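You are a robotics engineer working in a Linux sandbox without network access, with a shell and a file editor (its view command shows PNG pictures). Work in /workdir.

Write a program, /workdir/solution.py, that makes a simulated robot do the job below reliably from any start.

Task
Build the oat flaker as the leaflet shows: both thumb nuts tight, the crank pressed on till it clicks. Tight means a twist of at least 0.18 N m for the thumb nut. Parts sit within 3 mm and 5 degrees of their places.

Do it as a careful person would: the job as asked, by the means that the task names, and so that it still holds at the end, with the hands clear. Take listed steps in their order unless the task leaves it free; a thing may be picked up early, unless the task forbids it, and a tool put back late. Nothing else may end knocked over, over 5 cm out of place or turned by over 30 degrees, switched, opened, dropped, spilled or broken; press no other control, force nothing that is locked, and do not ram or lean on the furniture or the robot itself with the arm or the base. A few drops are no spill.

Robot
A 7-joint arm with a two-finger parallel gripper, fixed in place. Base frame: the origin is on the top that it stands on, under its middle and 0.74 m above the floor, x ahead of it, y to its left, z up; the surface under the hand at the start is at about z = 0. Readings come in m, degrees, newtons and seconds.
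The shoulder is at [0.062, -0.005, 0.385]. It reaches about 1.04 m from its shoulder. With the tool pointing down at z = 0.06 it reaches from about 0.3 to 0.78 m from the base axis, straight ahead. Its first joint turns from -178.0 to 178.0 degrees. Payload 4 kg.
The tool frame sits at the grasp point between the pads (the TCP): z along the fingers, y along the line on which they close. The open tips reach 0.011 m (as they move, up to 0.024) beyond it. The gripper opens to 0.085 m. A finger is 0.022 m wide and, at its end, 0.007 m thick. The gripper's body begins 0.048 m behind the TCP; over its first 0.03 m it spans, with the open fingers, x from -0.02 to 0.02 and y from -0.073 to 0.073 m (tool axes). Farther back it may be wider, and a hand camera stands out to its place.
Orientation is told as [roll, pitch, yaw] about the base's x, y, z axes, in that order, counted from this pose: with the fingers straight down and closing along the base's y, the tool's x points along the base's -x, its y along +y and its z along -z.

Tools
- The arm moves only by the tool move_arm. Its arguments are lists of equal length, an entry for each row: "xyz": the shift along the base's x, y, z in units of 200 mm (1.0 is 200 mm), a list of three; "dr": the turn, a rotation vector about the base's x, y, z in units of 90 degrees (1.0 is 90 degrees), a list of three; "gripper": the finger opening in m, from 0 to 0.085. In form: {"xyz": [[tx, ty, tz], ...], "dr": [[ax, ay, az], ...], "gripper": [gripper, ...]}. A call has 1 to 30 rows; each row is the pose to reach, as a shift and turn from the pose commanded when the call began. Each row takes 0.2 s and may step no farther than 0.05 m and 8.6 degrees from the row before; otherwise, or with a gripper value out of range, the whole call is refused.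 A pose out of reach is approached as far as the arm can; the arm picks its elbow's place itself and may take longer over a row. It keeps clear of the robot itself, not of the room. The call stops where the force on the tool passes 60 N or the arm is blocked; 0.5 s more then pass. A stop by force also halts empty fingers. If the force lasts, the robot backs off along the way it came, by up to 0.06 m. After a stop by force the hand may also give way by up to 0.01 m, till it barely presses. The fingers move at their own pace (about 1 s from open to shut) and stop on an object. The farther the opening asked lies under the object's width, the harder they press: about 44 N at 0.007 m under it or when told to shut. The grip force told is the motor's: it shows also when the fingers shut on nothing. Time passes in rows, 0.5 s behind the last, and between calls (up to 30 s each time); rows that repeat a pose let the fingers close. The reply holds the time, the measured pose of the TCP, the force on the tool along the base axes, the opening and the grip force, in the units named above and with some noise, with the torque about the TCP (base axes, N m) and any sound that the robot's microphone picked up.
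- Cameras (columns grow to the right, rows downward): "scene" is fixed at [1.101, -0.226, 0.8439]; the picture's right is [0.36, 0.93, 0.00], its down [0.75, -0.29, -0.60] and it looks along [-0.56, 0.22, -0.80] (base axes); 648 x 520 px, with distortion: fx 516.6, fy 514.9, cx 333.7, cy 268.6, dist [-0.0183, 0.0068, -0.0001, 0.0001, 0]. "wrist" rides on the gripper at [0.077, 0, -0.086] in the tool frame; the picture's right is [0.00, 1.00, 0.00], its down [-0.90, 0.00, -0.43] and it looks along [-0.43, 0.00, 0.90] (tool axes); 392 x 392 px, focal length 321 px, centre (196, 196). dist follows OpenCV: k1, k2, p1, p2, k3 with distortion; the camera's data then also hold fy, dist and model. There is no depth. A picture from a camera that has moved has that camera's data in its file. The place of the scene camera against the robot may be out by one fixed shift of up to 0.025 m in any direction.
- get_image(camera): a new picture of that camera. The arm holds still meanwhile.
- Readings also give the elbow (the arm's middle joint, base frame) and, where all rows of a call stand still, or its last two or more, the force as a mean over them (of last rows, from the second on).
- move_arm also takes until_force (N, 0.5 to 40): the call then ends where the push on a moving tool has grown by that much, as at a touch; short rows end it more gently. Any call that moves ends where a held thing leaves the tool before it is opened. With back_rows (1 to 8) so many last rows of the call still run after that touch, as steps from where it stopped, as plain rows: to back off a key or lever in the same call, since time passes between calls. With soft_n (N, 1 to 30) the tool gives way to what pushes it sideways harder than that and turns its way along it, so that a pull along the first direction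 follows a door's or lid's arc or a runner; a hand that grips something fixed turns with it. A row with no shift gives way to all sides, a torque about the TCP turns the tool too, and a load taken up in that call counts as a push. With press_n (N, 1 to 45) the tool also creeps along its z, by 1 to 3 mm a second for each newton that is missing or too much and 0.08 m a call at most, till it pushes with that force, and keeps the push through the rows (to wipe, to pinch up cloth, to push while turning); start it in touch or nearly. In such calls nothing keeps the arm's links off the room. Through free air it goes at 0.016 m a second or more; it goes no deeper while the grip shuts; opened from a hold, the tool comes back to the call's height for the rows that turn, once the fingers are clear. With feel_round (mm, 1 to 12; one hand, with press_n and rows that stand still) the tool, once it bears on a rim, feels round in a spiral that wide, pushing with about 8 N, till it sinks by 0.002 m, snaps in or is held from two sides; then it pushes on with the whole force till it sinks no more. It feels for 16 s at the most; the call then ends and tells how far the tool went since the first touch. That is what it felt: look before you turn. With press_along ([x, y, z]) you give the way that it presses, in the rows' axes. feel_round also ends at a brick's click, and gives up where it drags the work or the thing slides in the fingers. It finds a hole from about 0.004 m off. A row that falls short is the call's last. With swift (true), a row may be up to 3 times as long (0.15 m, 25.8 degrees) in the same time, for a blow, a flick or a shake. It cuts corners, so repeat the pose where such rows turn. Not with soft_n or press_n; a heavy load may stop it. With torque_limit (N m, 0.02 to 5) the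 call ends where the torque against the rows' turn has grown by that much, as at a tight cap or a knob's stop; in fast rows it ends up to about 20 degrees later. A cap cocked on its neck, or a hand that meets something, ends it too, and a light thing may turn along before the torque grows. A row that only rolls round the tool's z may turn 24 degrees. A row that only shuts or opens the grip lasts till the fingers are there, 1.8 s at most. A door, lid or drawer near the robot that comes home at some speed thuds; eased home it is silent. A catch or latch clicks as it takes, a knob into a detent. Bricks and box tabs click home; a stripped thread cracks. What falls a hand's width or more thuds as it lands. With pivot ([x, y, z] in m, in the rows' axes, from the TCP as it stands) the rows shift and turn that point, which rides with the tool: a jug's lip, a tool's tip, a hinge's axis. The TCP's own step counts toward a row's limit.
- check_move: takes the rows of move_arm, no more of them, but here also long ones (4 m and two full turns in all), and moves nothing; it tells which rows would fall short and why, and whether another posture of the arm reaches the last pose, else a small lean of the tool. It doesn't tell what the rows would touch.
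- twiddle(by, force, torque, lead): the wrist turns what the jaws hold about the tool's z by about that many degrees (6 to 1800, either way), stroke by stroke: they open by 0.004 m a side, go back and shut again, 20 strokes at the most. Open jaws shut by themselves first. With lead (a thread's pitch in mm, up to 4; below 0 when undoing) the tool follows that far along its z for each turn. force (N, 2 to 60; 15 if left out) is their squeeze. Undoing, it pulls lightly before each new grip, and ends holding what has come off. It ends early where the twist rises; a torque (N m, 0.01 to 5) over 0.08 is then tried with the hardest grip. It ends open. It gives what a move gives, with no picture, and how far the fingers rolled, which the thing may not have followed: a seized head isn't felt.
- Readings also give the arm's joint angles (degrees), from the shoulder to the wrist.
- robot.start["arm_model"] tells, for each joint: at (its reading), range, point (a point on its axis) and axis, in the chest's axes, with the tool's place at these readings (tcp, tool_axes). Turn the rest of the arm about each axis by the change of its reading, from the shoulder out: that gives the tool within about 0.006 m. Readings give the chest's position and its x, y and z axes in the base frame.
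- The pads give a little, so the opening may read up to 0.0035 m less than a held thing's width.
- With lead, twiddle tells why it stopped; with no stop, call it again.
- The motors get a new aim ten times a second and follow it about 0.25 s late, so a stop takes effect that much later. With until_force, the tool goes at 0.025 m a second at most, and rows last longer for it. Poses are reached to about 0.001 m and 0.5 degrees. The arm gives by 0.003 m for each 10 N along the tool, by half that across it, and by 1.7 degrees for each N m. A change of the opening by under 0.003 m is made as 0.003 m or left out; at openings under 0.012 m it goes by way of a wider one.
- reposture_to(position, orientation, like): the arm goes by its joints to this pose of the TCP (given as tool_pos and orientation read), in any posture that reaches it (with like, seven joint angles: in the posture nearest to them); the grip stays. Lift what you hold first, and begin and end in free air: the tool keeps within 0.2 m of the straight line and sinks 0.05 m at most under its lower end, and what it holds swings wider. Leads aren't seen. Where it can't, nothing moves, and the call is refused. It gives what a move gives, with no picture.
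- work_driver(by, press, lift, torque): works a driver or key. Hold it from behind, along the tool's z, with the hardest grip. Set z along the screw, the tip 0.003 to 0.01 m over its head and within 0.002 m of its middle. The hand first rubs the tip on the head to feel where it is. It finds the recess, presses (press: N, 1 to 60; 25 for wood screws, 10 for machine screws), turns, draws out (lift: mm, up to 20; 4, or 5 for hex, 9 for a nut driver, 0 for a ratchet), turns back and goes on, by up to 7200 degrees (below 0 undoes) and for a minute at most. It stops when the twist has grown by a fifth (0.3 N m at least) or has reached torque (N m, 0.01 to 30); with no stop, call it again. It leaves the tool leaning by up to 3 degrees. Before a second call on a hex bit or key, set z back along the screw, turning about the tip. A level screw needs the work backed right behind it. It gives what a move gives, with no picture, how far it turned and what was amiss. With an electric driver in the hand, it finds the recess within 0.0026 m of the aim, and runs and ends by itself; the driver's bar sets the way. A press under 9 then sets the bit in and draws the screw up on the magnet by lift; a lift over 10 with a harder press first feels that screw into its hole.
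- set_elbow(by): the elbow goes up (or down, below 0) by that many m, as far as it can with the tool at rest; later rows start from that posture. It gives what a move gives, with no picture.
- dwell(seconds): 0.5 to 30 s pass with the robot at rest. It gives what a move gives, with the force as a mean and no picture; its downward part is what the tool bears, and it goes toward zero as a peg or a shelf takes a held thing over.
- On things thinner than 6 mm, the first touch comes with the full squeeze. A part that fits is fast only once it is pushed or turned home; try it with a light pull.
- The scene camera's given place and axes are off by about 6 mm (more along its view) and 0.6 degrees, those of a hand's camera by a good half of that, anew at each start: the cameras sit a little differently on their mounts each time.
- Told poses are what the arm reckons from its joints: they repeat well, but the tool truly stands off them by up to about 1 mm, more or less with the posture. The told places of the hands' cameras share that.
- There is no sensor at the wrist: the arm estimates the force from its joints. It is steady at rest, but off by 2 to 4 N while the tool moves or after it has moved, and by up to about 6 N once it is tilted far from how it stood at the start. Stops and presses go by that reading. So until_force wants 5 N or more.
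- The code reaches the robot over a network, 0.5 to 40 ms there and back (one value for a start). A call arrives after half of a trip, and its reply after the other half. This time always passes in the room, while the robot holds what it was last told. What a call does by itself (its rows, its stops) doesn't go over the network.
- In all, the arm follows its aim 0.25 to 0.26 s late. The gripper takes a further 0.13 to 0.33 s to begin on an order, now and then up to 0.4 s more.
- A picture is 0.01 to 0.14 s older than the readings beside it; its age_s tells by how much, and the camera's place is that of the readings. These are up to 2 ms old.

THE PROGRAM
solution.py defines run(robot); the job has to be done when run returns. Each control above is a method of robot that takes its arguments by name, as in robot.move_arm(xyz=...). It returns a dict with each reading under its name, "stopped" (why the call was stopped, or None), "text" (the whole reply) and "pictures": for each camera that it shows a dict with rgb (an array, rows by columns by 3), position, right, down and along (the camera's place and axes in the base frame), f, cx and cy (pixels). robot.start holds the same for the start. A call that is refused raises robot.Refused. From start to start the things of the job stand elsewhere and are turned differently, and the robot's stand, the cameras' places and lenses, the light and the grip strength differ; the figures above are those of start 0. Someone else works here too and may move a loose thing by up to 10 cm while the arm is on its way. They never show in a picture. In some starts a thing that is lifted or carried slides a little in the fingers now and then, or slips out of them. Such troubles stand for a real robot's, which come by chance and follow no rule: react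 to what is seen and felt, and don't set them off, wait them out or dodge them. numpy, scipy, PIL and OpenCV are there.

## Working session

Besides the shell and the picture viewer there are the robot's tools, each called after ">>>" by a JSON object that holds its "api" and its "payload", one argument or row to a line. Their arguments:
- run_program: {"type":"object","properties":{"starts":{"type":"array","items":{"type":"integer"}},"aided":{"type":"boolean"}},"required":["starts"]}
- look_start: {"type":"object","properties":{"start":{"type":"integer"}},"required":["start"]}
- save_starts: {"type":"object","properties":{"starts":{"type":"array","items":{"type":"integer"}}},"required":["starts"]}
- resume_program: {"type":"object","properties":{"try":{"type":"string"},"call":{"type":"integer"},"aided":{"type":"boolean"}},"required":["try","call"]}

Start 0 reads:
time_s: 0.0
tool_pos: [0.4435, 0.2519, 0.3715]
orientation: [0.1, -0.1, 0.1]
contact_force: [0.0, 0.0, 0.0]
wrist_torque: [0.0, 0.0, 0.0]
width: 0.085
gripper_force: 0.1
joint angles: [16.5, 24.2, -25.0, 84.7, 10.5, 73.3, 137.5]
elbow: [0.2251, 0.0432, 0.77]
chest position: [-0.0001, 0.0002, 0.3848]
chest axes: [[1.0, 0.0002, 0.0], [-0.0002, 1.0, 0.0], [0.0, 0.0, 1.0]]
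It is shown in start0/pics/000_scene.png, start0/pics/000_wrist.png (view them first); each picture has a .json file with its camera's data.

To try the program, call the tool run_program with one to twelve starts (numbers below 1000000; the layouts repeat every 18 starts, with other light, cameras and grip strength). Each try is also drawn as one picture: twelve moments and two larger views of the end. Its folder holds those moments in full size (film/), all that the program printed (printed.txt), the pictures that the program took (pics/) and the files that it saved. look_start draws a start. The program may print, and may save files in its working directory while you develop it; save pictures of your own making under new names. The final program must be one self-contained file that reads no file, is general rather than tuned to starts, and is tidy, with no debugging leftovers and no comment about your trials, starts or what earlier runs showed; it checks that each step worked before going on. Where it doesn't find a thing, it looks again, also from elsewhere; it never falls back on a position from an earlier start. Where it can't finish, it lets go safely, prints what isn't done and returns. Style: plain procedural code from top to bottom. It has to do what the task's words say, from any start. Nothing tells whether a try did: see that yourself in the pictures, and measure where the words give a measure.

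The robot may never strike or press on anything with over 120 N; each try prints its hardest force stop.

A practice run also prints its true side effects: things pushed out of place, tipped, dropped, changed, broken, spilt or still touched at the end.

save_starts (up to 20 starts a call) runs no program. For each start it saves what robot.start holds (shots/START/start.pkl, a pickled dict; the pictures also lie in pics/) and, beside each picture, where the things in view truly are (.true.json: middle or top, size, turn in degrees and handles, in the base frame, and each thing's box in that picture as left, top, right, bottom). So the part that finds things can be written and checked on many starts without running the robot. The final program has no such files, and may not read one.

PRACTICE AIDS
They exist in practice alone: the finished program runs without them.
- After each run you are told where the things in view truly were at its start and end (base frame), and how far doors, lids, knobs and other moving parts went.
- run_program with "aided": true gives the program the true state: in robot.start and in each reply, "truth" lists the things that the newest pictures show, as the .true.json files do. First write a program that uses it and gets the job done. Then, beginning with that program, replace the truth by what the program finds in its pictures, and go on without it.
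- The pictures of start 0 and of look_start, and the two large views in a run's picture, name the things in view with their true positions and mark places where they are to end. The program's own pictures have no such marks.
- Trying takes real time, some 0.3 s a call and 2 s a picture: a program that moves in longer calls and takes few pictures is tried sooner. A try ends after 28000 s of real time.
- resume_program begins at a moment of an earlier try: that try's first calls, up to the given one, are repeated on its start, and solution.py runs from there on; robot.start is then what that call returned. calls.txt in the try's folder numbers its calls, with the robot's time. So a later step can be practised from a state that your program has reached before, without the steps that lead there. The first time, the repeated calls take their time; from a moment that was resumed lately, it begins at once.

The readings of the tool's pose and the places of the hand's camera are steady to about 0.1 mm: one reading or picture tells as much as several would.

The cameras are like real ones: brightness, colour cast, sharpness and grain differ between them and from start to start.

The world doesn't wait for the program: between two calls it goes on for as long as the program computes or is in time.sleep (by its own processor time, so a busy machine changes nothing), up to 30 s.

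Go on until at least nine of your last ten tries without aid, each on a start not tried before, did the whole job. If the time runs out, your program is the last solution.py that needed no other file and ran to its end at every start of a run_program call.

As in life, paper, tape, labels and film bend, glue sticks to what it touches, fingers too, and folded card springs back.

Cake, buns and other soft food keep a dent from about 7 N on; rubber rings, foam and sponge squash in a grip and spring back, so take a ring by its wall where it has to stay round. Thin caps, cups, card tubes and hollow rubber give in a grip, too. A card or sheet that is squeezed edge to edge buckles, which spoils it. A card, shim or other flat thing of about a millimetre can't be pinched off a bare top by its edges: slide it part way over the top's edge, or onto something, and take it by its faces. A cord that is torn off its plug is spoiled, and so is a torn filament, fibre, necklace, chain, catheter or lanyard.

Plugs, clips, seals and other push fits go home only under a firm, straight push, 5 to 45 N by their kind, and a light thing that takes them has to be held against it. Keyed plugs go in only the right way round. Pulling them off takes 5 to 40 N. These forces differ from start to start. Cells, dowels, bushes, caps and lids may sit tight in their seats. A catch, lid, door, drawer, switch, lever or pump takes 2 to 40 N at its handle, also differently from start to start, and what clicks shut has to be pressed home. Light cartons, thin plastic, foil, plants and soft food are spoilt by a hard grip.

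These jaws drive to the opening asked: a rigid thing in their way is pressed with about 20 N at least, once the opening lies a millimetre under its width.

```bash
cd /workdir; ls -laR . | head -50; cat start0/pics/*.json
```

```text
.:
total 16
drwxr-xr-x  4 agent agent 4096 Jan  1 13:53 .
drwxr-xr-x 22 root  root  4096 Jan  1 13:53 ..
drwxr-xr-x  2 agent agent 4096 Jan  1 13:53 pics
drwxr-xr-x  3 agent agent 4096 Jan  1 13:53 start0

./pics:
total 8
drwxr-xr-x 2 agent agent 4096 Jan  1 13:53 .
drwxr-xr-x 4 agent agent 4096 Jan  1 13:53 ..

./start0:
total 12
drwxr-xr-x 3 agent agent 4096 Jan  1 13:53 .
drwxr-xr-x 4 agent agent 4096 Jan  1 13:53 ..
drwxr-xr-x 2 agent agent 4096 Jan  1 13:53 pics

./start0/pics:
total 736
drwxr-xr-x 2 agent agent   4096 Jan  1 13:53 .
drwxr-xr-x 3 agent agent   4096 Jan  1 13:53 ..
-rw-r--r-- 1 agent agent    275 Jan  1  1970 000_scene.json
-rw-r--r-- 1 agent agent 484529 Jan  1  1970 000_scene.png
-rw-r--r-- 1 agent agent    190 Jan  1  1970 000_wrist.json
-rw-r--r-- 1 agent agent 246938 Jan  1  1970 000_wrist.png
{"position": [1.101, -0.226, 0.8439], "right": [0.3609, 0.9326, 0.0], "down": [0.7483, -0.2895, -0.5968], "along": [-0.5566, 0.2154, -0.8024], "f": 516.6, "cx": 333.7, "cy": 268.6, "fy": 514.9, "dist": [-0.0183, 0.0068, -0.0001, 0.0001, 0], "model": "radial", "age_s": 0.077}{"position": [0.3667, 0.2523, 0.4574], "right": [0.0, 1.0, 0.0004], "down": [0.9014, -0.0003, 0.433], "along": [0.433, 0.0003, -0.9014], "f": 321.2, "cx": 196.0, "cy": 196.0, "age_s": 0.079}
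```

View /workdir/start0/pics/000_scene.png

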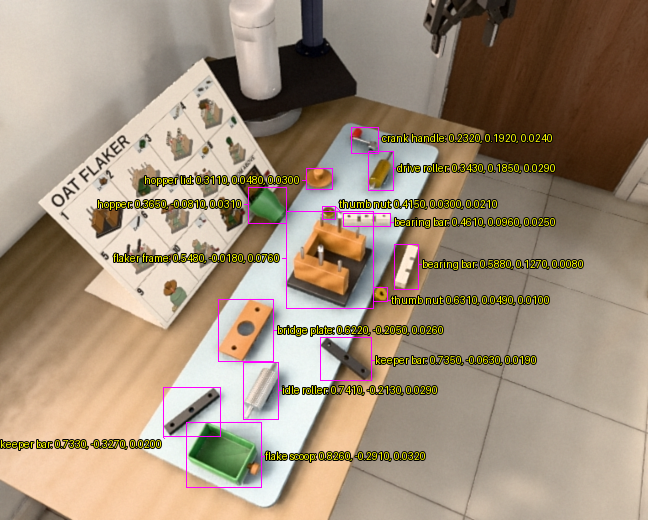

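View /workdir/start0/pics/000_wrist.png

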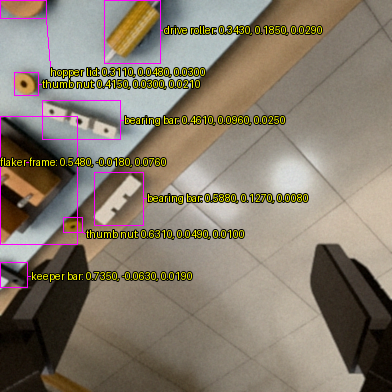

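>>> {"api": "save_starts", "payload": {
  "starts": [0,1,2,3,4,5,6,7,8,9,10,11,12,13,14,15,16,17]
}}

```text
shots/0: start.pkl, pics/000_scene.true.json, pics/000_wrist.true.json
shots/1: start.pkl, pics/000_scene.true.json, pics/000_wrist.true.json
shots/2: start.pkl, pics/000_scene.true.json, pics/000_wrist.true.json
shots/3: start.pkl, pics/000_scene.true.json, pics/000_wrist.true.json
shots/4: start.pkl, pics/000_scene.true.json, pics/000_wrist.true.json
shots/5: start.pkl, pics/000_scene.true.json, pics/000_wrist.true.json
shots/6: start.pkl, pics/000_scene.true.json, pics/000_wrist.true.json
shots/7: start.pkl, pics/000_scene.true.json, pics/000_wrist.true.json
shots/8: start.pkl, pics/000_scene.true.json, pics/000_wrist.true.json
shots/9: start.pkl, pics/000_scene.true.json, pics/000_wrist.true.json
shots/10: start.pkl, pics/000_scene.true.json, pics/000_wrist.true.json
shots/11: start.pkl, pics/000_scene.true.json, pics/000_wrist.true.json
shots/12: start.pkl, pics/000_scene.true.json, pics/000_wrist.true.json
shots/13: start.pkl, pics/000_scene.true.json, pics/000_wrist.true.json
shots/14: start.pkl, pics/000_scene.true.json, pics/000_wrist.true.json
shots/15: start.pkl, pics/000_scene.true.json, pics/000_wrist.true.json
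shots/16: start.pkl, pics/000_scene.true.json, pics/000_wrist.true.json
shots/17: start.pkl, pics/000_scene.true.json, pics/000_wrist.true.json
```

```bash
cd /workdir; ls -R shots | head -30; cat shots/0/pics/*scene*.true.json; nproc; free -g; python3 -V; pip list 2>/dev/null
```

```text
shots:
0
1
10
11
12
13
14
15
16
17
2
3
4
5
6
7
8
9

shots/0:
pics
start.pkl

shots/0/pics:
000_scene.json
000_scene.png
000_scene.true.json
000_wrist.json
000_wrist.png
{"time_s": 0.0, "things": [{"name": "flaker frame", "centre": [0.548, -0.018, 0.076], "size": [0.14, 0.12, 0.124], "yaw": 135.0, "tilt": 0, "foot_top_z": [0.014, 0.138], "box": [286, 211, 373, 308]}, {"name": "flake scoop", "centre": [0.826, -0.291, 0.032], "size": [0.058, 0.103, 0.036], "yaw": 135.0, "tilt": 0, "foot_top_z": [0.014, 0.05], "box": [186, 422, 261, 487]}, {"name": "bearing bar", "centre": [0.588, 0.127, 0.008], "size": [0.016, 0.096, 0.021], "yaw": -133.0, "tilt": 90, "foot_top_z": [0.0, 0.016], "box": [394, 244, 418, 289]}, {"name": "keeper bar", "centre": [0.733, -0.327, 0.02], "size": [0.016, 0.096, 0.012], "yaw": -158.0, "tilt": 0, "foot_top_z": [0.014, 0.026], "box": [163, 387, 220, 436]}, {"name": "bearing bar", "centre": [0.461, 0.096, 0.025], "size": [0.016, 0.096, 0.021], "yaw": -20.0, "tilt": 0, "foot_top_z": [0.014, 0.035], "box": [343, 213, 390, 226]}, {"name": "keeper bar", "centre": [0.735, -0.063, 0.019], "size": [0.016, 0.096, 0.012], "yaw": 124.0, "tilt": 15, "foot_top_z": [0.0, 0.038], "box": [320, 337, 371, 380]}, {"name": "drive roller", "centre": [0.343, 0.185, 0.029], "size": [0.03, 0.03, 0.13], "yaw": 45.0, "tilt": 90, "foot_top_z": [0.012, 0.046], "box": [368, 151, 393, 190]}, {"name": "idle roller", "centre": [0.741, -0.213, 0.029], "size": [0.03, 0.03, 0.104], "yaw": 45.0, "tilt":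 90, "foot_top_z": [0.012, 0.046], "box": [243, 362, 278, 419]}, {"name": "bridge plate", "centre": [0.622, -0.205, 0.026], "size": [0.112, 0.048, 0.008], "yaw": 135.0, "tilt": 0, "foot_top_z": [0.022, 0.03], "box": [218, 299, 273, 361]}, {"name": "hopper", "centre": [0.365, -0.081, 0.031], "size": [0.059, 0.059, 0.066], "yaw": 18.0, "tilt": 56, "foot_top_z": [-0.017, 0.08], "box": [248, 187, 286, 223]}, {"name": "hopper lid", "centre": [0.311, 0.048, 0.03], "size": [0.059, 0.059, 0.031], "yaw": 131.0, "tilt": 0, "foot_top_z": [0.014, 0.045], "box": [306, 168, 332, 189]}, {"name": "thumb nut", "centre": [0.631, 0.049, 0.01], "size": [0.026, 0.026, 0.014], "yaw": -113.0, "tilt": 35, "foot_top_z": [-0.005, 0.025], "box": [373, 287, 387, 301]}, {"name": "thumb nut", "centre": [0.415, 0.03, 0.021], "size": [0.026, 0.026, 0.014], "yaw": -144.0, "tilt": 0, "foot_top_z": [0.014, 0.028], "box": [322, 206, 335, 219]}, {"name": "crank handle", "centre": [0.232, 0.192, 0.024], "size": [0.07, 0.02, 0.053], "yaw": -135.0, "tilt": 90, "foot_top_z": [0.014, 0.034], "box": [351, 127, 378, 153]}]}2
               total        used        free      shared  buff/cache   available
Mem:               3           0           3           0           0           3
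Swap:              0           0           0
Python 3.13.15
```

```bash
cd /workdir; python3 -c "
import pickle,json
import numpy as np, scipy, cv2, PIL
print(np.__version__, scipy.__version__, cv2.__version__, PIL.__version__)
s=pickle.load(open('shots/0/start.pkl','rb'))
for k,v in s.items():
    if k=='pictures':
        for c,p in v.items(): print(c,{a:(b if a!='rgb' else b.shape) for a,b in p.items()})
    else: print(k,v)
for i in range(18):
    t=json.load(open(f'shots/{i}/pics/000_scene.true.json'))
    s=pickle.load(open(f'shots/{i}/start.pkl','rb'))
    print('---',i,s['tool_pos'],s['orientation'],s['pictures']['scene']['position'],s['pictures']['scene']['f'],s['pictures']['scene']['rgb'].shape,s['pictures']['wrist']['f'],s['pictures']['wrist']['rgb'].shape)
    for x in t['things']: print('  ',x['name'],x['centre'],x['size'],x['yaw'],x['tilt'],x['foot_top_z'], {k:v for k,v in x.items() if k not in ('name','centre','size','yaw','tilt','foot_top_z','box')} or '')
"; python3 -c "import matplotlib" ; python3 -c "import numba"; python3 -c "import torch"; which gcc g++ cc
```

```text
2.3.5 1.16.1 4.12.0 12.3.0
stopped None
text time_s: 0.0
tool_pos: [0.4435, 0.2519, 0.3715]
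orientation: [0.1, -0.1, 0.1]
contact_force: [0.0, 0.0, 0.0]
wrist_torque: [0.0, 0.0, 0.0]
width: 0.085
gripper_force: 0.1
joint angles: [16.5, 24.2, -25.0, 84.7, 10.5, 73.3, 137.5]
elbow: [0.2251, 0.0432, 0.77]
chest position: [-0.0001, 0.0002, 0.3848]
chest axes: [[1.0, 0.0002, 0.0], [-0.0002, 1.0, 0.0], [0.0, 0.0, 1.0]]
time_s 0.0
tool_pos [0.4435, 0.2519, 0.3715]
orientation [0.1, -0.1, 0.1]
contact_force [0.0, 0.0, 0.0]
wrist_torque [0.0, 0.0, 0.0]
width 0.085
gripper_force 0.1
joint angles [16.5, 24.2, -25.0, 84.7, 10.5, 73.3, 137.5]
elbow [0.2251, 0.0432, 0.77]
chest position [-0.0001, 0.0002, 0.3848]
chest axes [[1.0, 0.0002, 0.0], [-0.0002, 1.0, 0.0], [0.0, 0.0, 1.0]]
scene {'position': array([ 1.101 , -0.226 ,  0.8439]), 'right': array([0.3609, 0.9326, 0.    ]), 'down': array([ 0.7483, -0.2895, -0.5968]), 'along': array([-0.5566,  0.2154, -0.8024]), 'f': 516.6, 'cx': 333.7, 'cy': 268.6, 'fy': 514.9, 'dist': array([-0.0183,  0.0068, -0.0001,  0.0001,  0.    ]), 'model': 'radial', 'age_s': 0.077, 'rgb': (520, 648, 3)}
wrist {'position': array([0.3667, 0.2523, 0.4574]), 'right': array([0.e+00, 1.e+00, 4.e-04]), 'down': array([ 9.014e-01, -3.000e-04,  4.330e-01]), 'along': array([ 4.330e-01,  3.000e-04, -9.014e-01]), 'f': 321.2, 'cx': 196.0, 'cy': 196.0, 'age_s': 0.079, 'rgb': (392, 392, 3)}
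arm_model {'at': [16.51, 24.24, -25.0, 84.67, 10.49, 73.25, 137.47], 'range': [[-175.0, 175.0], [-126.0, 126.0], [-175.0, 175.0], [2.0, 145.0], [-175.0, 175.0], [-117.0, 117.0], [-175.0, 175.0]], 'point': [[0.06, 0.0, -0.1283], [0.0615, -0.0052, 0.0], [0.1461, 0.0133, 0.1919], [0.225, 0.0427, 0.3848], [0.3681, 0.1826, 0.3264], [0.4428, 0.2514, 0.2961], [0.4431, 0.2517, 0.1287]], 'axis': [[0.0, 0.0, 1.0], [-0.2842, 0.9588, 0.0], [-0.3936, -0.1167, -0.9119], [-0.627, 0.7594, 0.1735], [-0.7059, -0.6481, 0.2857], [-0.6765, 0.7364, -0.001], [-0.0025, -0.001, 1.0]], 'slides': [False, False, False, False, False, False, False], 'tcp': [0.4434, 0.2518, -0.0134], 'tool_axes': [[-1.0, -0.0008, -0.0025], [-0.0008, 1.0, 0.001], [0.0025, 0.001, -1.0]]}
--- 0 [0.4435, 0.2519, 0.3715] [0.1, -0.1, 0.1] [ 1.101  -0.226   0.8439] 516.6 (520, 648, 3) 321.2 (392, 392, 3)
   flaker frame [0.548, -0.018, 0.076] [0.14, 0.12, 0.124] 135.0 0 [0.014, 0.138] 
   flake scoop [0.826, -0.291, 0.032] [0.058, 0.103, 0.036] 135.0 0 [0.014, 0.05] 
   bearing bar [0.588, 0.127, 0.008] [0.016, 0.096, 0.021] -133.0 90 [0.0, 0.016] 
   keeper bar [0.733, -0.327, 0.02] [0.016, 0.096, 0.012] -158.0 0 [0.014, 0.026] 
   bearing bar [0.461, 0.096, 0.025] [0.016, 0.096, 0.021] -20.0 0 [0.014, 0.035] 
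   keeper bar [0.735, -0.063, 0.019] [0.016, 0.096, 0.012] 124.0 15 [0.0, 0.038] 
   drive roller [0.343, 0.185, 0.029] [0.03, 0.03, 0.13] 45.0 90 [0.012, 0.046] 
   idle roller [0.741, -0.213, 0.029] [0.03, 0.03, 0.104] 45.0 90 [0.012, 0.046] 
   bridge plate [0.622, -0.205, 0.026] [0.112, 0.048, 0.008] 135.0 0 [0.022, 0.03] 
   hopper [0.365, -0.081, 0.031] [0.059, 0.059, 0.066] 18.0 56 [-0.017, 0.08] 
   hopper lid [0.311, 0.048, 0.03] [0.059, 0.059, 0.031] 131.0 0 [0.014, 0.045] 
   thumb nut [0.631, 0.049, 0.01] [0.026, 0.026, 0.014] -113.0 35 [-0.005, 0.025] 
   thumb nut [0.415, 0.03, 0.021] [0.026, 0.026, 0.014] -144.0 0 [0.014, 0.028] 
   crank handle [0.232, 0.192, 0.024] [0.07, 0.02, 0.053] -135.0 90 [0.014, 0.034] 
--- 1 [0.2593, 0.4279, 0.2848] [0.0, 0.0, -0.1] [ 0.3984 -0.3838  0.9033] 536.9 (520, 648, 3) 321.2 (392, 392, 3)
   flaker frame [0.475, 0.085, 0.076] [0.14, 0.12, 0.124] 44.0 0 [0.014, 0.138] 
   flake scoop [0.199, -0.19, 0.032] [0.058, 0.103, 0.036] 44.0 0 [0.014, 0.05] 
   bearing bar [0.425, -0.071, 0.025] [0.016, 0.096, 0.021] -132.0 0 [0.014, 0.035] 
   keeper bar [0.42, 0.204, 0.02] [0.016, 0.096, 0.012] -137.0 0 [0.014, 0.026] 
   bearing bar [0.634, 0.094, 0.022] [0.016, 0.096, 0.021] -165.0 15 [0.0, 0.044] 
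   keeper bar [0.716, 0.247, 0.02] [0.016, 0.096, 0.012] -28.0 0 [0.014, 0.026] 
   drive roller [0.679, 0.288, 0.029] [0.03, 0.03, 0.13] -46.0 90 [0.012, 0.046] 
   idle roller [0.277, -0.106, 0.029] [0.03, 0.03, 0.104] -46.0 90 [0.012, 0.046] 
   bridge plate [0.287, 0.013, 0.026] [0.112, 0.048, 0.008] 44.0 0 [0.022, 0.03] 
   hopper [0.473, 0.284, 0.047] [0.059, 0.059, 0.066] 147.0 0 [0.014, 0.08] 
   hopper lid [0.587, 0.349, 0.03] [0.059, 0.059, 0.031] -143.0 0 [0.014, 0.045] 
   thumb nut [0.316, -0.157, 0.021] [0.026, 0.026, 0.014] -35.0 0 [0.014, 0.028] 
   thumb nut [0.551, 0.255, 0.021] [0.026, 0.026, 0.014] 166.0 0 [0.014, 0.028] 
   crank handle [0.688, 0.399, 0.024] [0.07, 0.02, 0.053] 134.0 90 [0.014, 0.034] 
   flaker leaflet [0.288, 0.312, 0.133] [0.42, 0.193, 0.265] 46.0 0 [0.0, 0.265] 
--- 2 [0.5355, 0.0895, 0.3691] [0.0, 0.0, 0.1] [ 1.4979 -0.3706  1.021 ] 695.3 (520, 648, 3) 321.2 (392, 392, 3)
   flaker frame [0.597, -0.042, 0.075] [0.14, 0.12, 0.124] -108.0 3 [0.008, 0.141] 
   flake scoop [0.809, -0.39, 0.032] [0.058, 0.103, 0.036] 99.0 0 [0.014, 0.05] 
   bearing bar [0.473, -0.159, 0.025] [0.016, 0.096, 0.021] -176.0 0 [0.014, 0.035] 
   keeper bar [0.522, -0.244, 0.02] [0.016, 0.096, 0.012] -27.0 0 [0.014, 0.026] 
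   bearing bar [0.399, -0.059, 0.025] [0.016, 0.096, 0.021] 41.0 0 [0.014, 0.035] 
   keeper bar [0.463, 0.085, 0.02] [0.016, 0.096, 0.012] 147.0 0 [0.014, 0.026] 
   drive roller [0.336, 0.103, 0.029] [0.03, 0.03, 0.13] 45.0 90 [0.012, 0.046] 
   idle roller [0.734, -0.295, 0.029] [0.03, 0.03, 0.104] 45.0 90 [0.012, 0.046] 
   bridge plate [0.615, -0.287, 0.026] [0.112, 0.048, 0.008] 135.0 0 [0.022, 0.03] 
   hopper [0.378, -0.122, 0.047] [0.059, 0.059, 0.066] 59.0 0 [0.014, 0.08] 
   hopper lid [0.254, 0.02, 0.03] [0.059, 0.059, 0.031] -152.0 0 [0.014, 0.045] 
   thumb nut [0.695, -0.424, 0.021] [0.026, 0.026, 0.014] 99.0 0 [0.014, 0.028] 
   thumb nut [0.378, 0.143, 0.021] [0.026, 0.026, 0.014] -160.0 0 [0.014, 0.028] 
   crank handle [0.225, 0.111, 0.024] [0.07, 0.02, 0.053] -135.0 90 [0.014, 0.034] 
   flaker board [0.523, -0.117, 0.011] [0.86, 0.24, 0.022] 135.0 0 [0.0, 0.022] 
--- 3 [0.4606, 0.1115, 0.3419] [0.1, 0.0, -0.1] [0.9542 1.2873 0.8105] 695.3 (520, 648, 3) 321.2 (392, 392, 3)
   flaker frame [0.447, 0.354, 0.076] [0.14, 0.12, 0.124] 166.0 0 [0.014, 0.138] 
   flake scoop [0.428, -0.04, 0.032] [0.058, 0.103, 0.036] 90.0 0 [0.014, 0.05] 
   bearing bar [0.455, 0.225, 0.025] [0.016, 0.096, 0.021] 90.0 0 [0.014, 0.035] 
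   keeper bar [0.313, -0.007, 0.02] [0.016, 0.096, 0.012] -39.0 0 [0.014, 0.026] 
   bearing bar [0.548, 0.188, 0.008] [0.016, 0.096, 0.021] 176.0 90 [0.0, 0.016] 
   keeper bar [0.344, 0.519, 0.02] [0.016, 0.096, 0.012] -170.0 0 [0.014, 0.026] 
   drive roller [0.423, 0.638, 0.029] [0.03, 0.03, 0.13] 0.0 90 [0.012, 0.046] 
   idle roller [0.423, 0.075, 0.029] [0.03, 0.03, 0.104] 0.0 90 [0.012, 0.046] 
   bridge plate [0.345, 0.165, 0.026] [0.112, 0.048, 0.008] 90.0 0 [0.022, 0.03] 
   hopper [0.311, 0.347, 0.047] [0.059, 0.059, 0.066] 64.0 0 [0.014, 0.08] 
   hopper lid [0.493, 0.674, 0.03] [0.059, 0.059, 0.031] -179.0 0 [0.014, 0.045] 
   thumb nut [0.413, 0.188, 0.021] [0.026, 0.026, 0.014] 15.0 0 [0.014, 0.028] 
   thumb nut [0.265, 0.559, 0.013] [0.026, 0.026, 0.014] -91.0 90 [-0.005, 0.031] 
   crank handle [0.35, 0.721, 0.024] [0.07, 0.02, 0.053] 180.0 90 [0.014, 0.034] 
   flaker board [0.4, 0.35, 0.011] [0.86, 0.24, 0.022] 90.0 0 [0.0, 0.022] 
--- 4 [0.5281, 0.1272, 0.3555] [0.0, 0.0, 0.0] [ 0.5064 -0.6201  0.7725] 580.2 (520, 648, 3) 321.2 (392, 392, 3)
   flaker frame [0.59, 0.02, 0.075] [0.14, 0.12, 0.124] 150.0 2 [0.01, 0.14] 
   flake scoop [0.275, -0.19, 0.032] [0.058, 0.103, 0.036] 45.0 0 [0.014, 0.05] 
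   bearing bar [0.459, -0.104, 0.025] [0.016, 0.096, 0.021] 165.0 0 [0.014, 0.035] 
   keeper bar [0.351, 0.091, 0.02] [0.016, 0.096, 0.012] 153.0 0 [0.014, 0.026] 
   bearing bar [0.668, 0.36, 0.025] [0.016, 0.096, 0.021] 86.0 0 [0.014, 0.035] 
   keeper bar [0.672, 0.197, 0.02] [0.016, 0.096, 0.012] -72.0 0 [0.014, 0.026] 
   drive roller [0.75, 0.293, 0.029] [0.03, 0.03, 0.13] -45.0 90 [0.012, 0.046] 
   idle roller [0.352, -0.105, 0.029] [0.03, 0.03, 0.104] -45.0 90 [0.012, 0.046] 
   bridge plate [0.361, 0.014, 0.026] [0.112, 0.048, 0.008] 45.0 0 [0.022, 0.03] 
   hopper [0.57, 0.294, 0.047] [0.059, 0.059, 0.066] -38.0 0 [0.014, 0.08] 
   hopper lid [0.852, 0.272, 0.03] [0.059, 0.059, 0.031] -118.0 0 [0.014, 0.045] 
   thumb nut [0.333, -0.255, 0.021] [0.026, 0.026, 0.014] 121.0 0 [0.014, 0.028] 
   thumb nut [0.55, 0.156, 0.021] [0.026, 0.026, 0.014] 172.0 0 [0.014, 0.028] 
   crank handle [0.758, 0.404, 0.024] [0.07, 0.02, 0.053] 135.0 90 [0.014, 0.034] 
   flaker board [0.53, 0.106, 0.011] [0.86, 0.24, 0.022] 45.0 0 [0.0, 0.022] 
   flaker leaflet [0.305, 0.276, 0.133] [0.42, 0.193, 0.265] 49.0 0 [0.0, 0.265] 
--- 5 [0.4543, 0.2983, 0.3772] [0.0, 0.0, -0.1] [0.8282 0.9905 0.711 ] 581.6 (520, 648, 3) 321.2 (392, 392, 3)
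   flaker frame [0.389, 0.298, 0.076] [0.14, 0.12, 0.124] -23.0 0 [0.014, 0.138] 
   flake scoop [0.428, -0.09, 0.032] [0.058, 0.103, 0.036] 90.0 0 [0.014, 0.05] 
   bearing bar [0.509, 0.002, 0.025] [0.016, 0.096, 0.021] 79.0 0 [0.014, 0.035] 
   keeper bar [0.529, 0.134, 0.018] [0.016, 0.096, 0.012] -123.0 16 [0.0, 0.035] 
   bearing bar [0.532, 0.553, 0.022] [0.016, 0.096, 0.021] 91.0 14 [0.0, 0.044] 
   keeper bar [0.397, 0.749, 0.008] [0.016, 0.096, 0.012] 4.0 90 [0.0, 0.016] 
   drive roller [0.423, 0.588, 0.029] [0.03, 0.03, 0.13] 0.0 90 [0.012, 0.046] 
   idle roller [0.423, 0.025, 0.029] [0.03, 0.03, 0.104] 0.0 90 [0.012, 0.046] 
   bridge plate [0.345, 0.115, 0.026] [0.112, 0.048, 0.008] 90.0 0 [0.022, 0.03] 
   hopper [0.299, 0.443, 0.047] [0.059, 0.059, 0.066] 98.0 0 [0.014, 0.08] 
   hopper lid [0.3, 0.59, 0.03] [0.059, 0.059, 0.031] -77.0 0 [0.014, 0.045] 
   thumb nut [0.333, -0.072, 0.021] [0.026, 0.026, 0.014] -47.0 0 [0.014, 0.028] 
   thumb nut [0.265, 0.523, 0.013] [0.026, 0.026, 0.014] -94.0 90 [-0.003, 0.029] 
   crank handle [0.35, 0.671, 0.024] [0.07, 0.02, 0.053] 180.0 90 [0.014, 0.034] 
   flaker board [0.4, 0.3, 0.011] [0.86, 0.24, 0.022] 90.0 0 [0.0, 0.022] 
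   flaker leaflet [0.132, 0.373, 0.133] [0.42, 0.193, 0.265] 95.0 0 [0.0, 0.265] 
--- 6 [0.2856, -0.3802, 0.3689] [0.0, 0.0, 0.0] [ 0.9623 -0.5875  0.8716] 542.9 (520, 648, 3) 321.2 (392, 392, 3)
   flaker frame [0.487, -0.405, 0.075] [0.14, 0.12, 0.124] -91.0 2 [0.01, 0.139] 
   flake scoop [0.06, -0.328, 0.032] [0.058, 0.103, 0.036] 0.0 0 [0.014, 0.05] 
   bearing bar [0.327, -0.389, 0.025] [0.016, 0.096, 0.021] -131.0 0 [0.014, 0.035] 
   keeper bar [0.148, -0.219, 0.02] [0.016, 0.096, 0.012] 120.0 0 [0.014, 0.026] 
   bearing bar [0.643, -0.357, 0.025] [0.016, 0.096, 0.021] -176.0 0 [0.014, 0.035] 
   keeper bar [0.746, -0.424, 0.019] [0.016, 0.096, 0.012] -20.0 16 [0.0, 0.038] 
   drive roller [0.738, -0.323, 0.029] [0.03, 0.03, 0.13] -90.0 90 [0.012, 0.046] 
   idle roller [0.175, -0.323, 0.029] [0.03, 0.03, 0.104] -90.0 90 [0.012, 0.046] 
   bridge plate [0.265, -0.245, 0.026] [0.112, 0.048, 0.008] 0.0 0 [0.022, 0.03] 
   hopper [0.495, -0.182, 0.047] [0.059, 0.059, 0.066] 167.0 0 [0.014, 0.08] 
   hopper lid [0.704, -0.201, 0.03] [0.059, 0.059, 0.031] 142.0 0 [0.014, 0.045] 
   thumb nut [0.079, -0.437, 0.013] [0.026, 0.026, 0.014] -177.0 90 [-0.003, 0.029] 
   thumb nut [0.607, -0.189, 0.021] [0.026, 0.026, 0.014] 10.0 0 [0.014, 0.028] 
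   crank handle [0.822, -0.25, 0.024] [0.07, 0.02, 0.053] 90.0 90 [0.014, 0.034] 
   flaker board [0.45, -0.3, 0.011] [0.86, 0.24, 0.022] 0.0 0 [0.0, 0.022] 
--- 7 [0.2045, 0.4273, 0.3701] [0.1, 0.0, 0.1] [ 0.9473 -0.2516  0.6427] 581.5 (520, 648, 3) 321.2 (392, 392, 3)
   flaker frame [0.48, 0.313, 0.076] [0.14, 0.12, 0.124] -29.0 0 [0.014, 0.138] 
   flake scoop [0.428, -0.04, 0.032] [0.058, 0.103, 0.036] 90.0 0 [0.014, 0.05] 
   bearing bar [0.304, 0.296, 0.025] [0.016, 0.096, 0.021] -134.0 0 [0.014, 0.035] 
   keeper bar [0.506, 0.13, 0.02] [0.016, 0.096, 0.012] -20.0 0 [0.014, 0.026] 
   bearing bar [0.285, 0.454, 0.025] [0.016, 0.096, 0.021] -86.0 0 [0.014, 0.035] 
   keeper bar [0.455, 0.527, 0.02] [0.016, 0.096, 0.012] 90.0 0 [0.014, 0.026] 
   drive roller [0.423, 0.638, 0.029] [0.03, 0.03, 0.13] 0.0 90 [0.012, 0.046] 
   idle roller [0.423, 0.075, 0.029] [0.03, 0.03, 0.104] 0.0 90 [0.012, 0.046] 
   bridge plate [0.345, 0.165, 0.026] [0.112, 0.048, 0.008] 90.0 0 [0.022, 0.03] 
   hopper [0.281, 0.561, 0.047] [0.059, 0.059, 0.066] -69.0 0 [0.014, 0.08] 
   hopper lid [0.514, 0.675, 0.03] [0.059, 0.059, 0.031] 150.0 0 [0.014, 0.045] 
   thumb nut [0.534, -0.02, 0.013] [0.026, 0.026, 0.014] -86.0 90 [-0.006, 0.031] 
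   thumb nut [0.336, 0.64, 0.021] [0.026, 0.026, 0.014] 85.0 0 [0.014, 0.028] 
   crank handle [0.35, 0.721, 0.024] [0.07, 0.02, 0.053] 180.0 90 [0.014, 0.034] 
   flaker leaflet [0.119, 0.375, 0.133] [0.42, 0.193, 0.265] 90.0 0 [0.0, 0.265] 
   flaker board [0.4, 0.35, 0.011] [0.86, 0.24, 0.022] 90.0 0 [0.0, 0.022] 
--- 8 [0.3451, 0.4201, 0.3129] [0.0, 0.0, 0.0] [ 0.4808 -0.4205  0.906 ] 584.2 (520, 648, 3) 321.2 (392, 392, 3)
   flaker frame [0.452, 0.083, 0.076] [0.14, 0.12, 0.124] -172.0 0 [0.014, 0.138] 
   flake scoop [0.208, -0.193, 0.032] [0.058, 0.103, 0.036] 44.0 0 [0.014, 0.05] 
   bearing bar [0.161, -0.089, 0.025] [0.016, 0.096, 0.021] 89.0 0 [0.014, 0.035] 
   keeper bar [0.402, -0.073, 0.02] [0.016, 0.096, 0.012] -159.0 0 [0.014, 0.026] 
   bearing bar [0.564, 0.192, 0.025] [0.016, 0.096, 0.021] 43.0 0 [0.014, 0.035] 
   keeper bar [0.633, 0.184, 0.02] [0.016, 0.096, 0.012] 44.0 0 [0.014, 0.026] 
   drive roller [0.69, 0.284, 0.029] [0.03, 0.03, 0.13] -46.0 90 [0.012, 0.046] 
   idle roller [0.286, -0.108, 0.029] [0.03, 0.03, 0.104] -46.0 90 [0.012, 0.046] 
   bridge plate [0.297, 0.01, 0.026] [0.112, 0.048, 0.008] 44.0 0 [0.022, 0.03] 
   hopper [0.519, 0.302, 0.047] [0.059, 0.059, 0.066] 112.0 0 [0.014, 0.08] 
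   hopper lid [0.576, 0.39, 0.025] [0.059, 0.059, 0.031] -87.0 29 [-0.009, 0.059] 
   thumb nut [0.354, -0.174, 0.021] [0.026, 0.026, 0.014] 120.0 0 [0.014, 0.028] 
   thumb nut [0.792, 0.265, 0.021] [0.026, 0.026, 0.014] 149.0 0 [0.014, 0.028] 
   crank handle [0.699, 0.394, 0.024] [0.07, 0.02, 0.053] 134.0 90 [0.014, 0.034] 
   flaker leaflet [0.267, 0.305, 0.133] [0.42, 0.193, 0.265] 45.0 0 [0.0, 0.265] 
--- 9 [0.3766, -0.1817, 0.2765] [0.0, 0.0, 0.0] [1.2368 0.1604 0.6772] 669.4 (520, 648, 3) 321.2 (392, 392, 3)
   flaker frame [0.46, -0.01, 0.076] [0.14, 0.12, 0.124] -119.0 0 [0.014, 0.138] 
   flake scoop [0.213, -0.19, 0.032] [0.058, 0.103, 0.036] 46.0 0 [0.014, 0.05] 
   bearing bar [0.617, 0.14, 0.025] [0.016, 0.096, 0.021] 171.0 0 [0.014, 0.035] 
   keeper bar [0.343, 0.118, 0.02] [0.016, 0.096, 0.012] -172.0 0 [0.014, 0.026] 
   bearing bar [0.421, 0.189, 0.025] [0.016, 0.096, 0.021] -84.0 0 [0.014, 0.035] 
   keeper bar [0.71, 0.218, 0.02] [0.016, 0.096, 0.012] -166.0 0 [0.014, 0.026] 
   drive roller [0.682, 0.3, 0.029] [0.03, 0.03, 0.13] -44.0 90 [0.012, 0.046] 
   idle roller [0.29, -0.104, 0.029] [0.03, 0.03, 0.104] -44.0 90 [0.012, 0.046] 
   bridge plate [0.296, 0.015, 0.026] [0.112, 0.048, 0.008] 46.0 0 [0.022, 0.03] 
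   hopper [0.486, 0.268, 0.047] [0.059, 0.059, 0.066] 128.0 0 [0.014, 0.08] 
   hopper lid [0.556, 0.396, 0.024] [0.059, 0.059, 0.031] 106.0 27 [-0.007, 0.056] 
   thumb nut [0.562, 0.047, 0.021] [0.026, 0.026, 0.014] -134.0 0 [0.014, 0.028] 
   thumb nut [0.738, 0.279, 0.021] [0.026, 0.026, 0.014] -144.0 0 [0.014, 0.028] 
   crank handle [0.688, 0.411, 0.024] [0.07, 0.02, 0.053] 136.0 90 [0.014, 0.034] 
   flaker board [0.465, 0.11, 0.011] [0.86, 0.24, 0.022] 46.0 0 [0.0, 0.022] 
--- 10 [0.5425, -0.0256, 0.2814] [0.0, 0.0, 0.1] [ 1.6795 -0.1955  1.3742] 695.3 (520, 648, 3) 321.2 (392, 392, 3)
   flaker frame [0.538, -0.084, 0.076] [0.14, 0.12, 0.124] 134.0 0 [0.014, 0.138] 
   flake scoop [0.811, -0.363, 0.032] [0.058, 0.103, 0.036] 134.0 0 [0.014, 0.05] 
   bearing bar [0.444, -0.179, 0.025] [0.016, 0.096, 0.021] 121.0 0 [0.014, 0.035] 
   keeper bar [0.682, -0.191, 0.02] [0.016, 0.096, 0.012] 134.0 0 [0.014, 0.026] 
   bearing bar [0.375, 0.21, 0.025] [0.016, 0.096, 0.021] 80.0 0 [0.014, 0.035] 
   keeper bar [0.332, -0.01, 0.02] [0.016, 0.096, 0.012] -35.0 0 [0.014, 0.026] 
   drive roller [0.337, 0.122, 0.029] [0.03, 0.03, 0.13] 44.0 90 [0.012, 0.046] 
   idle roller [0.727, -0.284, 0.029] [0.03, 0.03, 0.104] 44.0 90 [0.012, 0.046] 
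   bridge plate [0.609, -0.273, 0.026] [0.112, 0.048, 0.008] 134.0 0 [0.022, 0.03] 
   hopper [0.401, -0.132, 0.047] [0.059, 0.059, 0.066] -144.0 0 [0.014, 0.08] 
   hopper lid [0.271, 0.053, 0.03] [0.059, 0.059, 0.031] 167.0 0 [0.014, 0.045] 
   thumb nut [0.597, -0.012, 0.021] [0.026, 0.026, 0.014] -70.0 0 [0.014, 0.028] 
   thumb nut [0.552, 0.062, 0.013] [0.026, 0.026, 0.014] 137.0 90 [-0.006, 0.031] 
   crank handle [0.226, 0.131, 0.024] [0.07, 0.02, 0.053] -136.0 90 [0.014, 0.034] 
   flaker board [0.52, -0.102, 0.011] [0.86, 0.24, 0.022] 134.0 0 [0.0, 0.022] 
   flaker leaflet [0.348, -0.319, 0.133] [0.42, 0.193, 0.265] 136.0 0 [0.0, 0.265] 
--- 11 [0.4035, 0.1438, 0.3032] [0.0, -0.1, 0.0] [0.5217 0.6868 0.7535] 634.7 (520, 648, 3) 321.2 (392, 392, 3)
   flaker frame [0.584, 0.023, 0.076] [0.14, 0.12, 0.124] -60.0 0 [0.014, 0.138] 
   flake scoop [0.823, -0.288, 0.032] [0.058, 0.103, 0.036] 135.0 0 [0.014, 0.05] 
   bearing bar [0.8, -0.156, 0.025] [0.016, 0.096, 0.021] 149.0 0 [0.014, 0.035] 
   keeper bar [0.717, -0.324, 0.02] [0.016, 0.096, 0.012] -115.0 0 [0.014, 0.026] 
   bearing bar [0.436, 0.096, 0.025] [0.016, 0.096, 0.021] 36.0 0 [0.014, 0.035] 
   keeper bar [0.361, -0.017, 0.02] [0.016, 0.096, 0.012] -41.0 0 [0.014, 0.026] 
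   drive roller [0.339, 0.187, 0.029] [0.03, 0.03, 0.13] 45.0 90 [0.012, 0.046] 
   idle roller [0.738, -0.211, 0.029] [0.03, 0.03, 0.104] 45.0 90 [0.012, 0.046] 
   bridge plate [0.619, -0.203, 0.026] [0.112, 0.048, 0.008] 135.0 0 [0.022, 0.03] 
   hopper [0.499, -0.143, 0.047] [0.059, 0.059, 0.066] 101.0 0 [0.014, 0.08] 
   hopper lid [0.274, 0.033, 0.025] [0.059, 0.059, 0.031] 29.0 30 [-0.006, 0.056] 
   thumb nut [0.867, -0.181, 0.013] [0.026, 0.026, 0.014] -53.0 90 [-0.006, 0.031] 
   thumb nut [0.35, 0.251, 0.021] [0.026, 0.026, 0.014] 8.0 0 [0.014, 0.028] 
   crank handle [0.228, 0.194, 0.024] [0.07, 0.02, 0.053] -135.0 90 [0.014, 0.034] 
   flaker board [0.527, -0.033, 0.011] [0.86, 0.24, 0.022] 135.0 0 [0.0, 0.022] 
   flaker leaflet [0.322, -0.221, 0.133] [0.42, 0.193, 0.265] 135.0 0 [0.0, 0.265] 
--- 12 [0.4537, 0.1614, 0.3431] [0.0, -0.1, 0.1] [ 1.2718 -0.3903  0.7246] 541.9 (520, 648, 3) 321.2 (392, 392, 3)
   flaker frame [0.565, -0.076, 0.076] [0.14, 0.12, 0.124] -165.0 0 [0.014, 0.138] 
   flake scoop [0.812, -0.361, 0.032] [0.058, 0.103, 0.036] 135.0 0 [0.014, 0.05] 
   bearing bar [0.89, -0.329, 0.025] [0.016, 0.096, 0.021] 49.0 0 [0.014, 0.035] 
   keeper bar [0.681, -0.191, 0.02] [0.016, 0.096, 0.012] 135.0 0 [0.014, 0.026] 
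   bearing bar [0.175, 0.028, 0.008] [0.016, 0.096, 0.021] 63.0 90 [0.0, 0.016] 
   keeper bar [0.433, 0.062, 0.02] [0.016, 0.096, 0.012] 135.0 0 [0.014, 0.026] 
   drive roller [0.332, 0.119, 0.029] [0.03, 0.03, 0.13] 45.0 90 [0.012, 0.046] 
   idle roller [0.727, -0.283, 0.029] [0.03, 0.03, 0.104] 45.0 90 [0.012, 0.046] 
   bridge plate [0.608, -0.273, 0.026] [0.112, 0.048, 0.008] 135.0 0 [0.022, 0.03] 
   hopper [0.422, -0.141, 0.047] [0.059, 0.059, 0.066] 22.0 0 [0.014, 0.08] 
   hopper lid [0.355, -0.07, 0.03] [0.059, 0.059, 0.031] 24.0 0 [0.014, 0.045] 
   thumb nut [0.483, -0.223, 0.021] [0.026, 0.026, 0.014] -49.0 0 [0.014, 0.028] 
   thumb nut [0.323, 0.225, 0.021] [0.026, 0.026, 0.014] 120.0 0 [0.014, 0.028] 
   crank handle [0.222, 0.127, 0.024] [0.07, 0.02, 0.053] -135.0 90 [0.014, 0.034] 
   flaker board [0.518, -0.103, 0.011] [0.86, 0.24, 0.022] 135.0 0 [0.0, 0.022] 
--- 13 [0.3432, -0.3082, 0.3762] [0.1, 0.0, 0.0] [0.2042 0.84   0.9517] 695.3 (520, 648, 3) 321.2 (392, 392, 3)
   flaker frame [0.569, 0.002, 0.076] [0.14, 0.12, 0.124] 146.0 0 [0.014, 0.138] 
   flake scoop [0.826, -0.291, 0.032] [0.058, 0.103, 0.036] 135.0 0 [0.014, 0.05] 
   bearing bar [0.526, -0.188, 0.025] [0.016, 0.096, 0.021] -144.0 0 [0.014, 0.035] 
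   keeper bar [0.629, -0.317, 0.006] [0.016, 0.096, 0.012] -134.0 0 [0.0, 0.012] 
   bearing bar [0.464, 0.096, 0.025] [0.016, 0.096, 0.021] -50.0 0 [0.014, 0.035] 
   keeper bar [0.274, 0.083, 0.02] [0.016, 0.096, 0.012] -85.0 0 [0.014, 0.026] 
   drive roller [0.343, 0.185, 0.029] [0.03, 0.03, 0.13] 45.0 90 [0.012, 0.046] 
   idle roller [0.741, -0.213, 0.029] [0.03, 0.03, 0.104] 45.0 90 [0.012, 0.046] 
   bridge plate [0.622, -0.205, 0.026] [0.112, 0.048, 0.008] 135.0 0 [0.022, 0.03] 
   hopper [0.398, 0.022, 0.047] [0.059, 0.059, 0.066] -53.0 0 [0.014, 0.08] 
   hopper lid [0.44, -0.092, 0.03] [0.059, 0.059, 0.031] -32.0 0 [0.014, 0.045] 
   thumb nut [0.82, -0.14, 0.01] [0.026, 0.026, 0.014] 20.0 39 [-0.005, 0.026] 
   thumb nut [0.417, 0.271, 0.013] [0.026, 0.026, 0.014] 133.0 90 [-0.006, 0.031] 
   crank handle [0.232, 0.192, 0.024] [0.07, 0.02, 0.053] -135.0 90 [0.014, 0.034] 
   flaker leaflet [0.34, -0.246, 0.133] [0.42, 0.193, 0.265] 138.0 0 [0.0, 0.265] 
--- 14 [0.355, 0.2984, 0.3531] [0.0, 0.0, 0.0] [1.0344 0.1776 0.9119] 610.3 (520, 648, 3) 321.2 (392, 392, 3)
   flaker frame [0.548, 0.088, 0.076] [0.14, 0.12, 0.124] 45.0 0 [0.014, 0.138] 
   flake scoop [0.218, -0.142, 0.032] [0.058, 0.103, 0.036] -124.0 0 [0.014, 0.05] 
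   bearing bar [0.426, -0.158, 0.025] [0.016, 0.096, 0.021] -45.0 0 [0.014, 0.035] 
   keeper bar [0.397, 0.151, 0.019] [0.016, 0.096, 0.012] 80.0 17 [0.0, 0.037] 
   bearing bar [0.649, 0.161, 0.025] [0.016, 0.096, 0.021] -131.0 0 [0.014, 0.035] 
   keeper bar [0.748, 0.16, 0.02] [0.016, 0.096, 0.012] -132.0 0 [0.014, 0.026] 
   drive roller [0.75, 0.293, 0.029] [0.03, 0.03, 0.13] -45.0 90 [0.012, 0.046] 
   idle roller [0.352, -0.105, 0.029] [0.03, 0.03, 0.104] -45.0 90 [0.012, 0.046] 
   bridge plate [0.361, 0.014, 0.026] [0.112, 0.048, 0.008] 45.0 0 [0.022, 0.03] 
   hopper [0.531, 0.247, 0.047] [0.059, 0.059, 0.066] 88.0 0 [0.014, 0.08] 
   hopper lid [0.63, 0.343, 0.03] [0.059, 0.059, 0.031] 71.0 0 [0.014, 0.045] 
   thumb nut [0.336, -0.25, 0.021] [0.026, 0.026, 0.014] 178.0 0 [0.014, 0.028] 
   thumb nut [0.686, 0.223, 0.021] [0.026, 0.026, 0.014] 112.0 0 [0.014, 0.028] 
   crank handle [0.758, 0.404, 0.024] [0.07, 0.02, 0.053] 135.0 90 [0.014, 0.034] 
   flaker leaflet [0.333, 0.304, 0.133] [0.42, 0.193, 0.265] 45.0 0 [0.0, 0.265] 
   flaker board [0.53, 0.106, 0.011] [0.86, 0.24, 0.022] 45.0 0 [0.0, 0.022] 
--- 15 [0.2873, -0.3788, 0.2878] [0.0, 0.0, 0.1] [ 1.0817 -0.6489  0.633 ] 621.8 (520, 648, 3) 321.2 (392, 392, 3)
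   flaker frame [0.4, -0.325, 0.076] [0.14, 0.12, 0.124] 0.0 0 [0.014, 0.138] 
   flake scoop [0.01, -0.328, 0.032] [0.058, 0.103, 0.036] 0.0 0 [0.014, 0.05] 
   bearing bar [0.46, -0.184, 0.025] [0.016, 0.096, 0.021] -160.0 0 [0.014, 0.035] 
   keeper bar [0.071, -0.232, 0.02] [0.016, 0.096, 0.012] -82.0 0 [0.014, 0.026] 
   bearing bar [0.558, -0.364, 0.025] [0.016, 0.096, 0.021] 64.0 0 [0.014, 0.035] 
   keeper bar [0.349, -0.198, 0.02] [0.016, 0.096, 0.012] 80.0 0 [0.014, 0.026] 
   drive roller [0.688, -0.323, 0.029] [0.03, 0.03, 0.13] -90.0 90 [0.012, 0.046] 
   idle roller [0.125, -0.323, 0.029] [0.03, 0.03, 0.104] -90.0 90 [0.012, 0.046] 
   bridge plate [0.215, -0.245, 0.026] [0.112, 0.048, 0.008] 0.0 0 [0.022, 0.03] 
   hopper [0.564, -0.215, 0.047] [0.059, 0.059, 0.066] -111.0 0 [0.014, 0.08] 
   hopper lid [0.674, -0.209, 0.03] [0.059, 0.059, 0.031] -14.0 0 [0.014, 0.045] 
   thumb nut [0.222, -0.319, 0.021] [0.026, 0.026, 0.014] 98.0 0 [0.014, 0.028] 
   thumb nut [0.423, -0.419, 0.021] [0.026, 0.026, 0.014] -42.0 0 [0.014, 0.028] 
   crank handle [0.772, -0.25, 0.024] [0.07, 0.02, 0.053] 90.0 90 [0.014, 0.034] 
   flaker board [0.4, -0.3, 0.011] [0.86, 0.24, 0.022] 0.0 0 [0.0, 0.022] 
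   flaker leaflet [0.4, -0.02, 0.133] [0.42, 0.193, 0.265] 0.0 0 [0.0, 0.265] 
--- 16 [0.4151, 0.3504, 0.3457] [0.0, -0.1, 0.1] [-0.1775  0.7102  0.732 ] 629.8 (520, 648, 3) 321.2 (392, 392, 3)
   flaker frame [0.431, 0.393, 0.075] [0.14, 0.12, 0.124] 100.0 2 [0.01, 0.139] 
   flake scoop [0.834, 0.32, 0.032] [0.058, 0.103, 0.036] 179.0 0 [0.014, 0.05] 
   bearing bar [0.644, 0.409, 0.025] [0.016, 0.096, 0.021] 93.0 0 [0.014, 0.035] 
   keeper bar [0.758, 0.179, 0.02] [0.016, 0.096, 0.012] -158.0 0 [0.014, 0.026] 
   bearing bar [0.32, 0.353, 0.025] [0.016, 0.096, 0.021] 179.0 0 [0.014, 0.035] 
   keeper bar [0.408, 0.186, 0.02] [0.016, 0.096, 0.012] -139.0 0 [0.014, 0.026] 
   drive roller [0.156, 0.323, 0.029] [0.03, 0.03, 0.13] 89.0 90 [0.012, 0.046] 
   idle roller [0.719, 0.316, 0.029] [0.03, 0.03, 0.104] 89.0 90 [0.012, 0.046] 
   bridge plate [0.628, 0.239, 0.026] [0.112, 0.048, 0.008] 179.0 0 [0.022, 0.03] 
   hopper [0.271, 0.217, 0.047] [0.059, 0.059, 0.066] 16.0 0 [0.014, 0.08] 
   hopper lid [0.188, 0.262, 0.03] [0.059, 0.059, 0.031] 1.0 0 [0.014, 0.045] 
   thumb nut [0.863, 0.444, 0.007] [0.026, 0.026, 0.014] -73.0 180 [0.0, 0.014] 
   thumb nut [0.044, 0.341, 0.021] [0.026, 0.026, 0.014] -35.0 0 [0.014, 0.028] 
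   crank handle [0.072, 0.251, 0.024] [0.07, 0.02, 0.053] -91.0 90 [0.014, 0.034] 
   flaker board [0.444, 0.296, 0.011] [0.86, 0.24, 0.022] 179.0 0 [0.0, 0.022] 
   flaker leaflet [0.45, 0.02, 0.133] [0.42, 0.193, 0.265] 180.0 0 [0.0, 0.265] 
--- 17 [0.4479, 0.1024, 0.384] [0.0, 0.0, 0.0] [ 1.1799 -0.3752  0.7684] 538.2 (520, 648, 3) 321.2 (392, 392, 3)
   flaker frame [0.586, -0.09, 0.076] [0.14, 0.12, 0.124] -36.0 0 [0.014, 0.138] 
   flake scoop [0.812, -0.38, 0.032] [0.058, 0.103, 0.036] 132.0 0 [0.014, 0.05] 
   bearing bar [0.654, -0.166, 0.025] [0.016, 0.096, 0.021] 132.0 0 [0.014, 0.035] 
   keeper bar [0.689, -0.204, 0.02] [0.016, 0.096, 0.012] 132.0 0 [0.014, 0.026] 
   bearing bar [0.502, -0.24, 0.025] [0.016, 0.096, 0.021] 48.0 0 [0.014, 0.035] 
   keeper bar [0.422, 0.151, 0.02] [0.016, 0.096, 0.012] -145.0 0 [0.014, 0.026] 
   drive roller [0.353, 0.119, 0.029] [0.03, 0.03, 0.13] 42.0 90 [0.012, 0.046] 
   idle roller [0.731, -0.299, 0.029] [0.03, 0.03, 0.104] 42.0 90 [0.012, 0.046] 
   bridge plate [0.613, -0.284, 0.026] [0.112, 0.048, 0.008] 132.0 0 [0.022, 0.03] 
   hopper [0.373, -0.017, 0.047] [0.059, 0.059, 0.066] 4.0 0 [0.014, 0.08] 
   hopper lid [0.248, 0.005, 0.025] [0.059, 0.059, 0.031] -52.0 31 [-0.004, 0.055] 
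   thumb nut [0.799, -0.232, 0.021] [0.026, 0.026, 0.014] 80.0 0 [0.014, 0.028] 
   thumb nut [0.412, -0.099, 0.021] [0.026, 0.026, 0.014] 106.0 0 [0.014, 0.028] 
   crank handle [0.243, 0.132, 0.024] [0.07, 0.02, 0.053] -138.0 90 [0.014, 0.034] 
   flaker board [0.529, -0.11, 0.011] [0.86, 0.24, 0.022] 132.0 0 [0.0, 0.022] Traceback (most recent call last):
  File "<string>", line 1, in <module>
    import matplotlib
ModuleNotFoundError: No module named 'matplotlib'
Traceback (most recent call last):
  File "<string>", line 1, in <module>
    import numba
ModuleNotFoundError: No module named 'numba'
Traceback (most recent call last):
  File "<string>", line 1, in <module>
    import torch
ModuleNotFoundError: No module named 'torch'
which: no gcc in (/usr/local/sbin:/usr/local/bin:/usr/sbin:/usr/bin:/sbin:/bin)
which: no g++ in (/usr/local/sbin:/usr/local/bin:/usr/sbin:/usr/bin:/sbin:/bin)
which: no cc in (/usr/local/sbin:/usr/local/bin:/usr/sbin:/usr/bin:/sbin:/bin)
```

```bash
cd /workdir; mkdir -p tmp; python3 -c "
import pickle,cv2,numpy as np
ims=[pickle.load(open(f'shots/{i}/start.pkl','rb'))['pictures']['scene']['rgb'] for i in range(18)]
for k in range(3):
    a=ims[6*k:6*k+6]
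    m=np.vstack([np.hstack(a[:3]),np.hstack(a[3:])])
    cv2.imwrite(f'tmp/m{k}.png',m[:,:,::-1])
"
```

```text
(no output)
```

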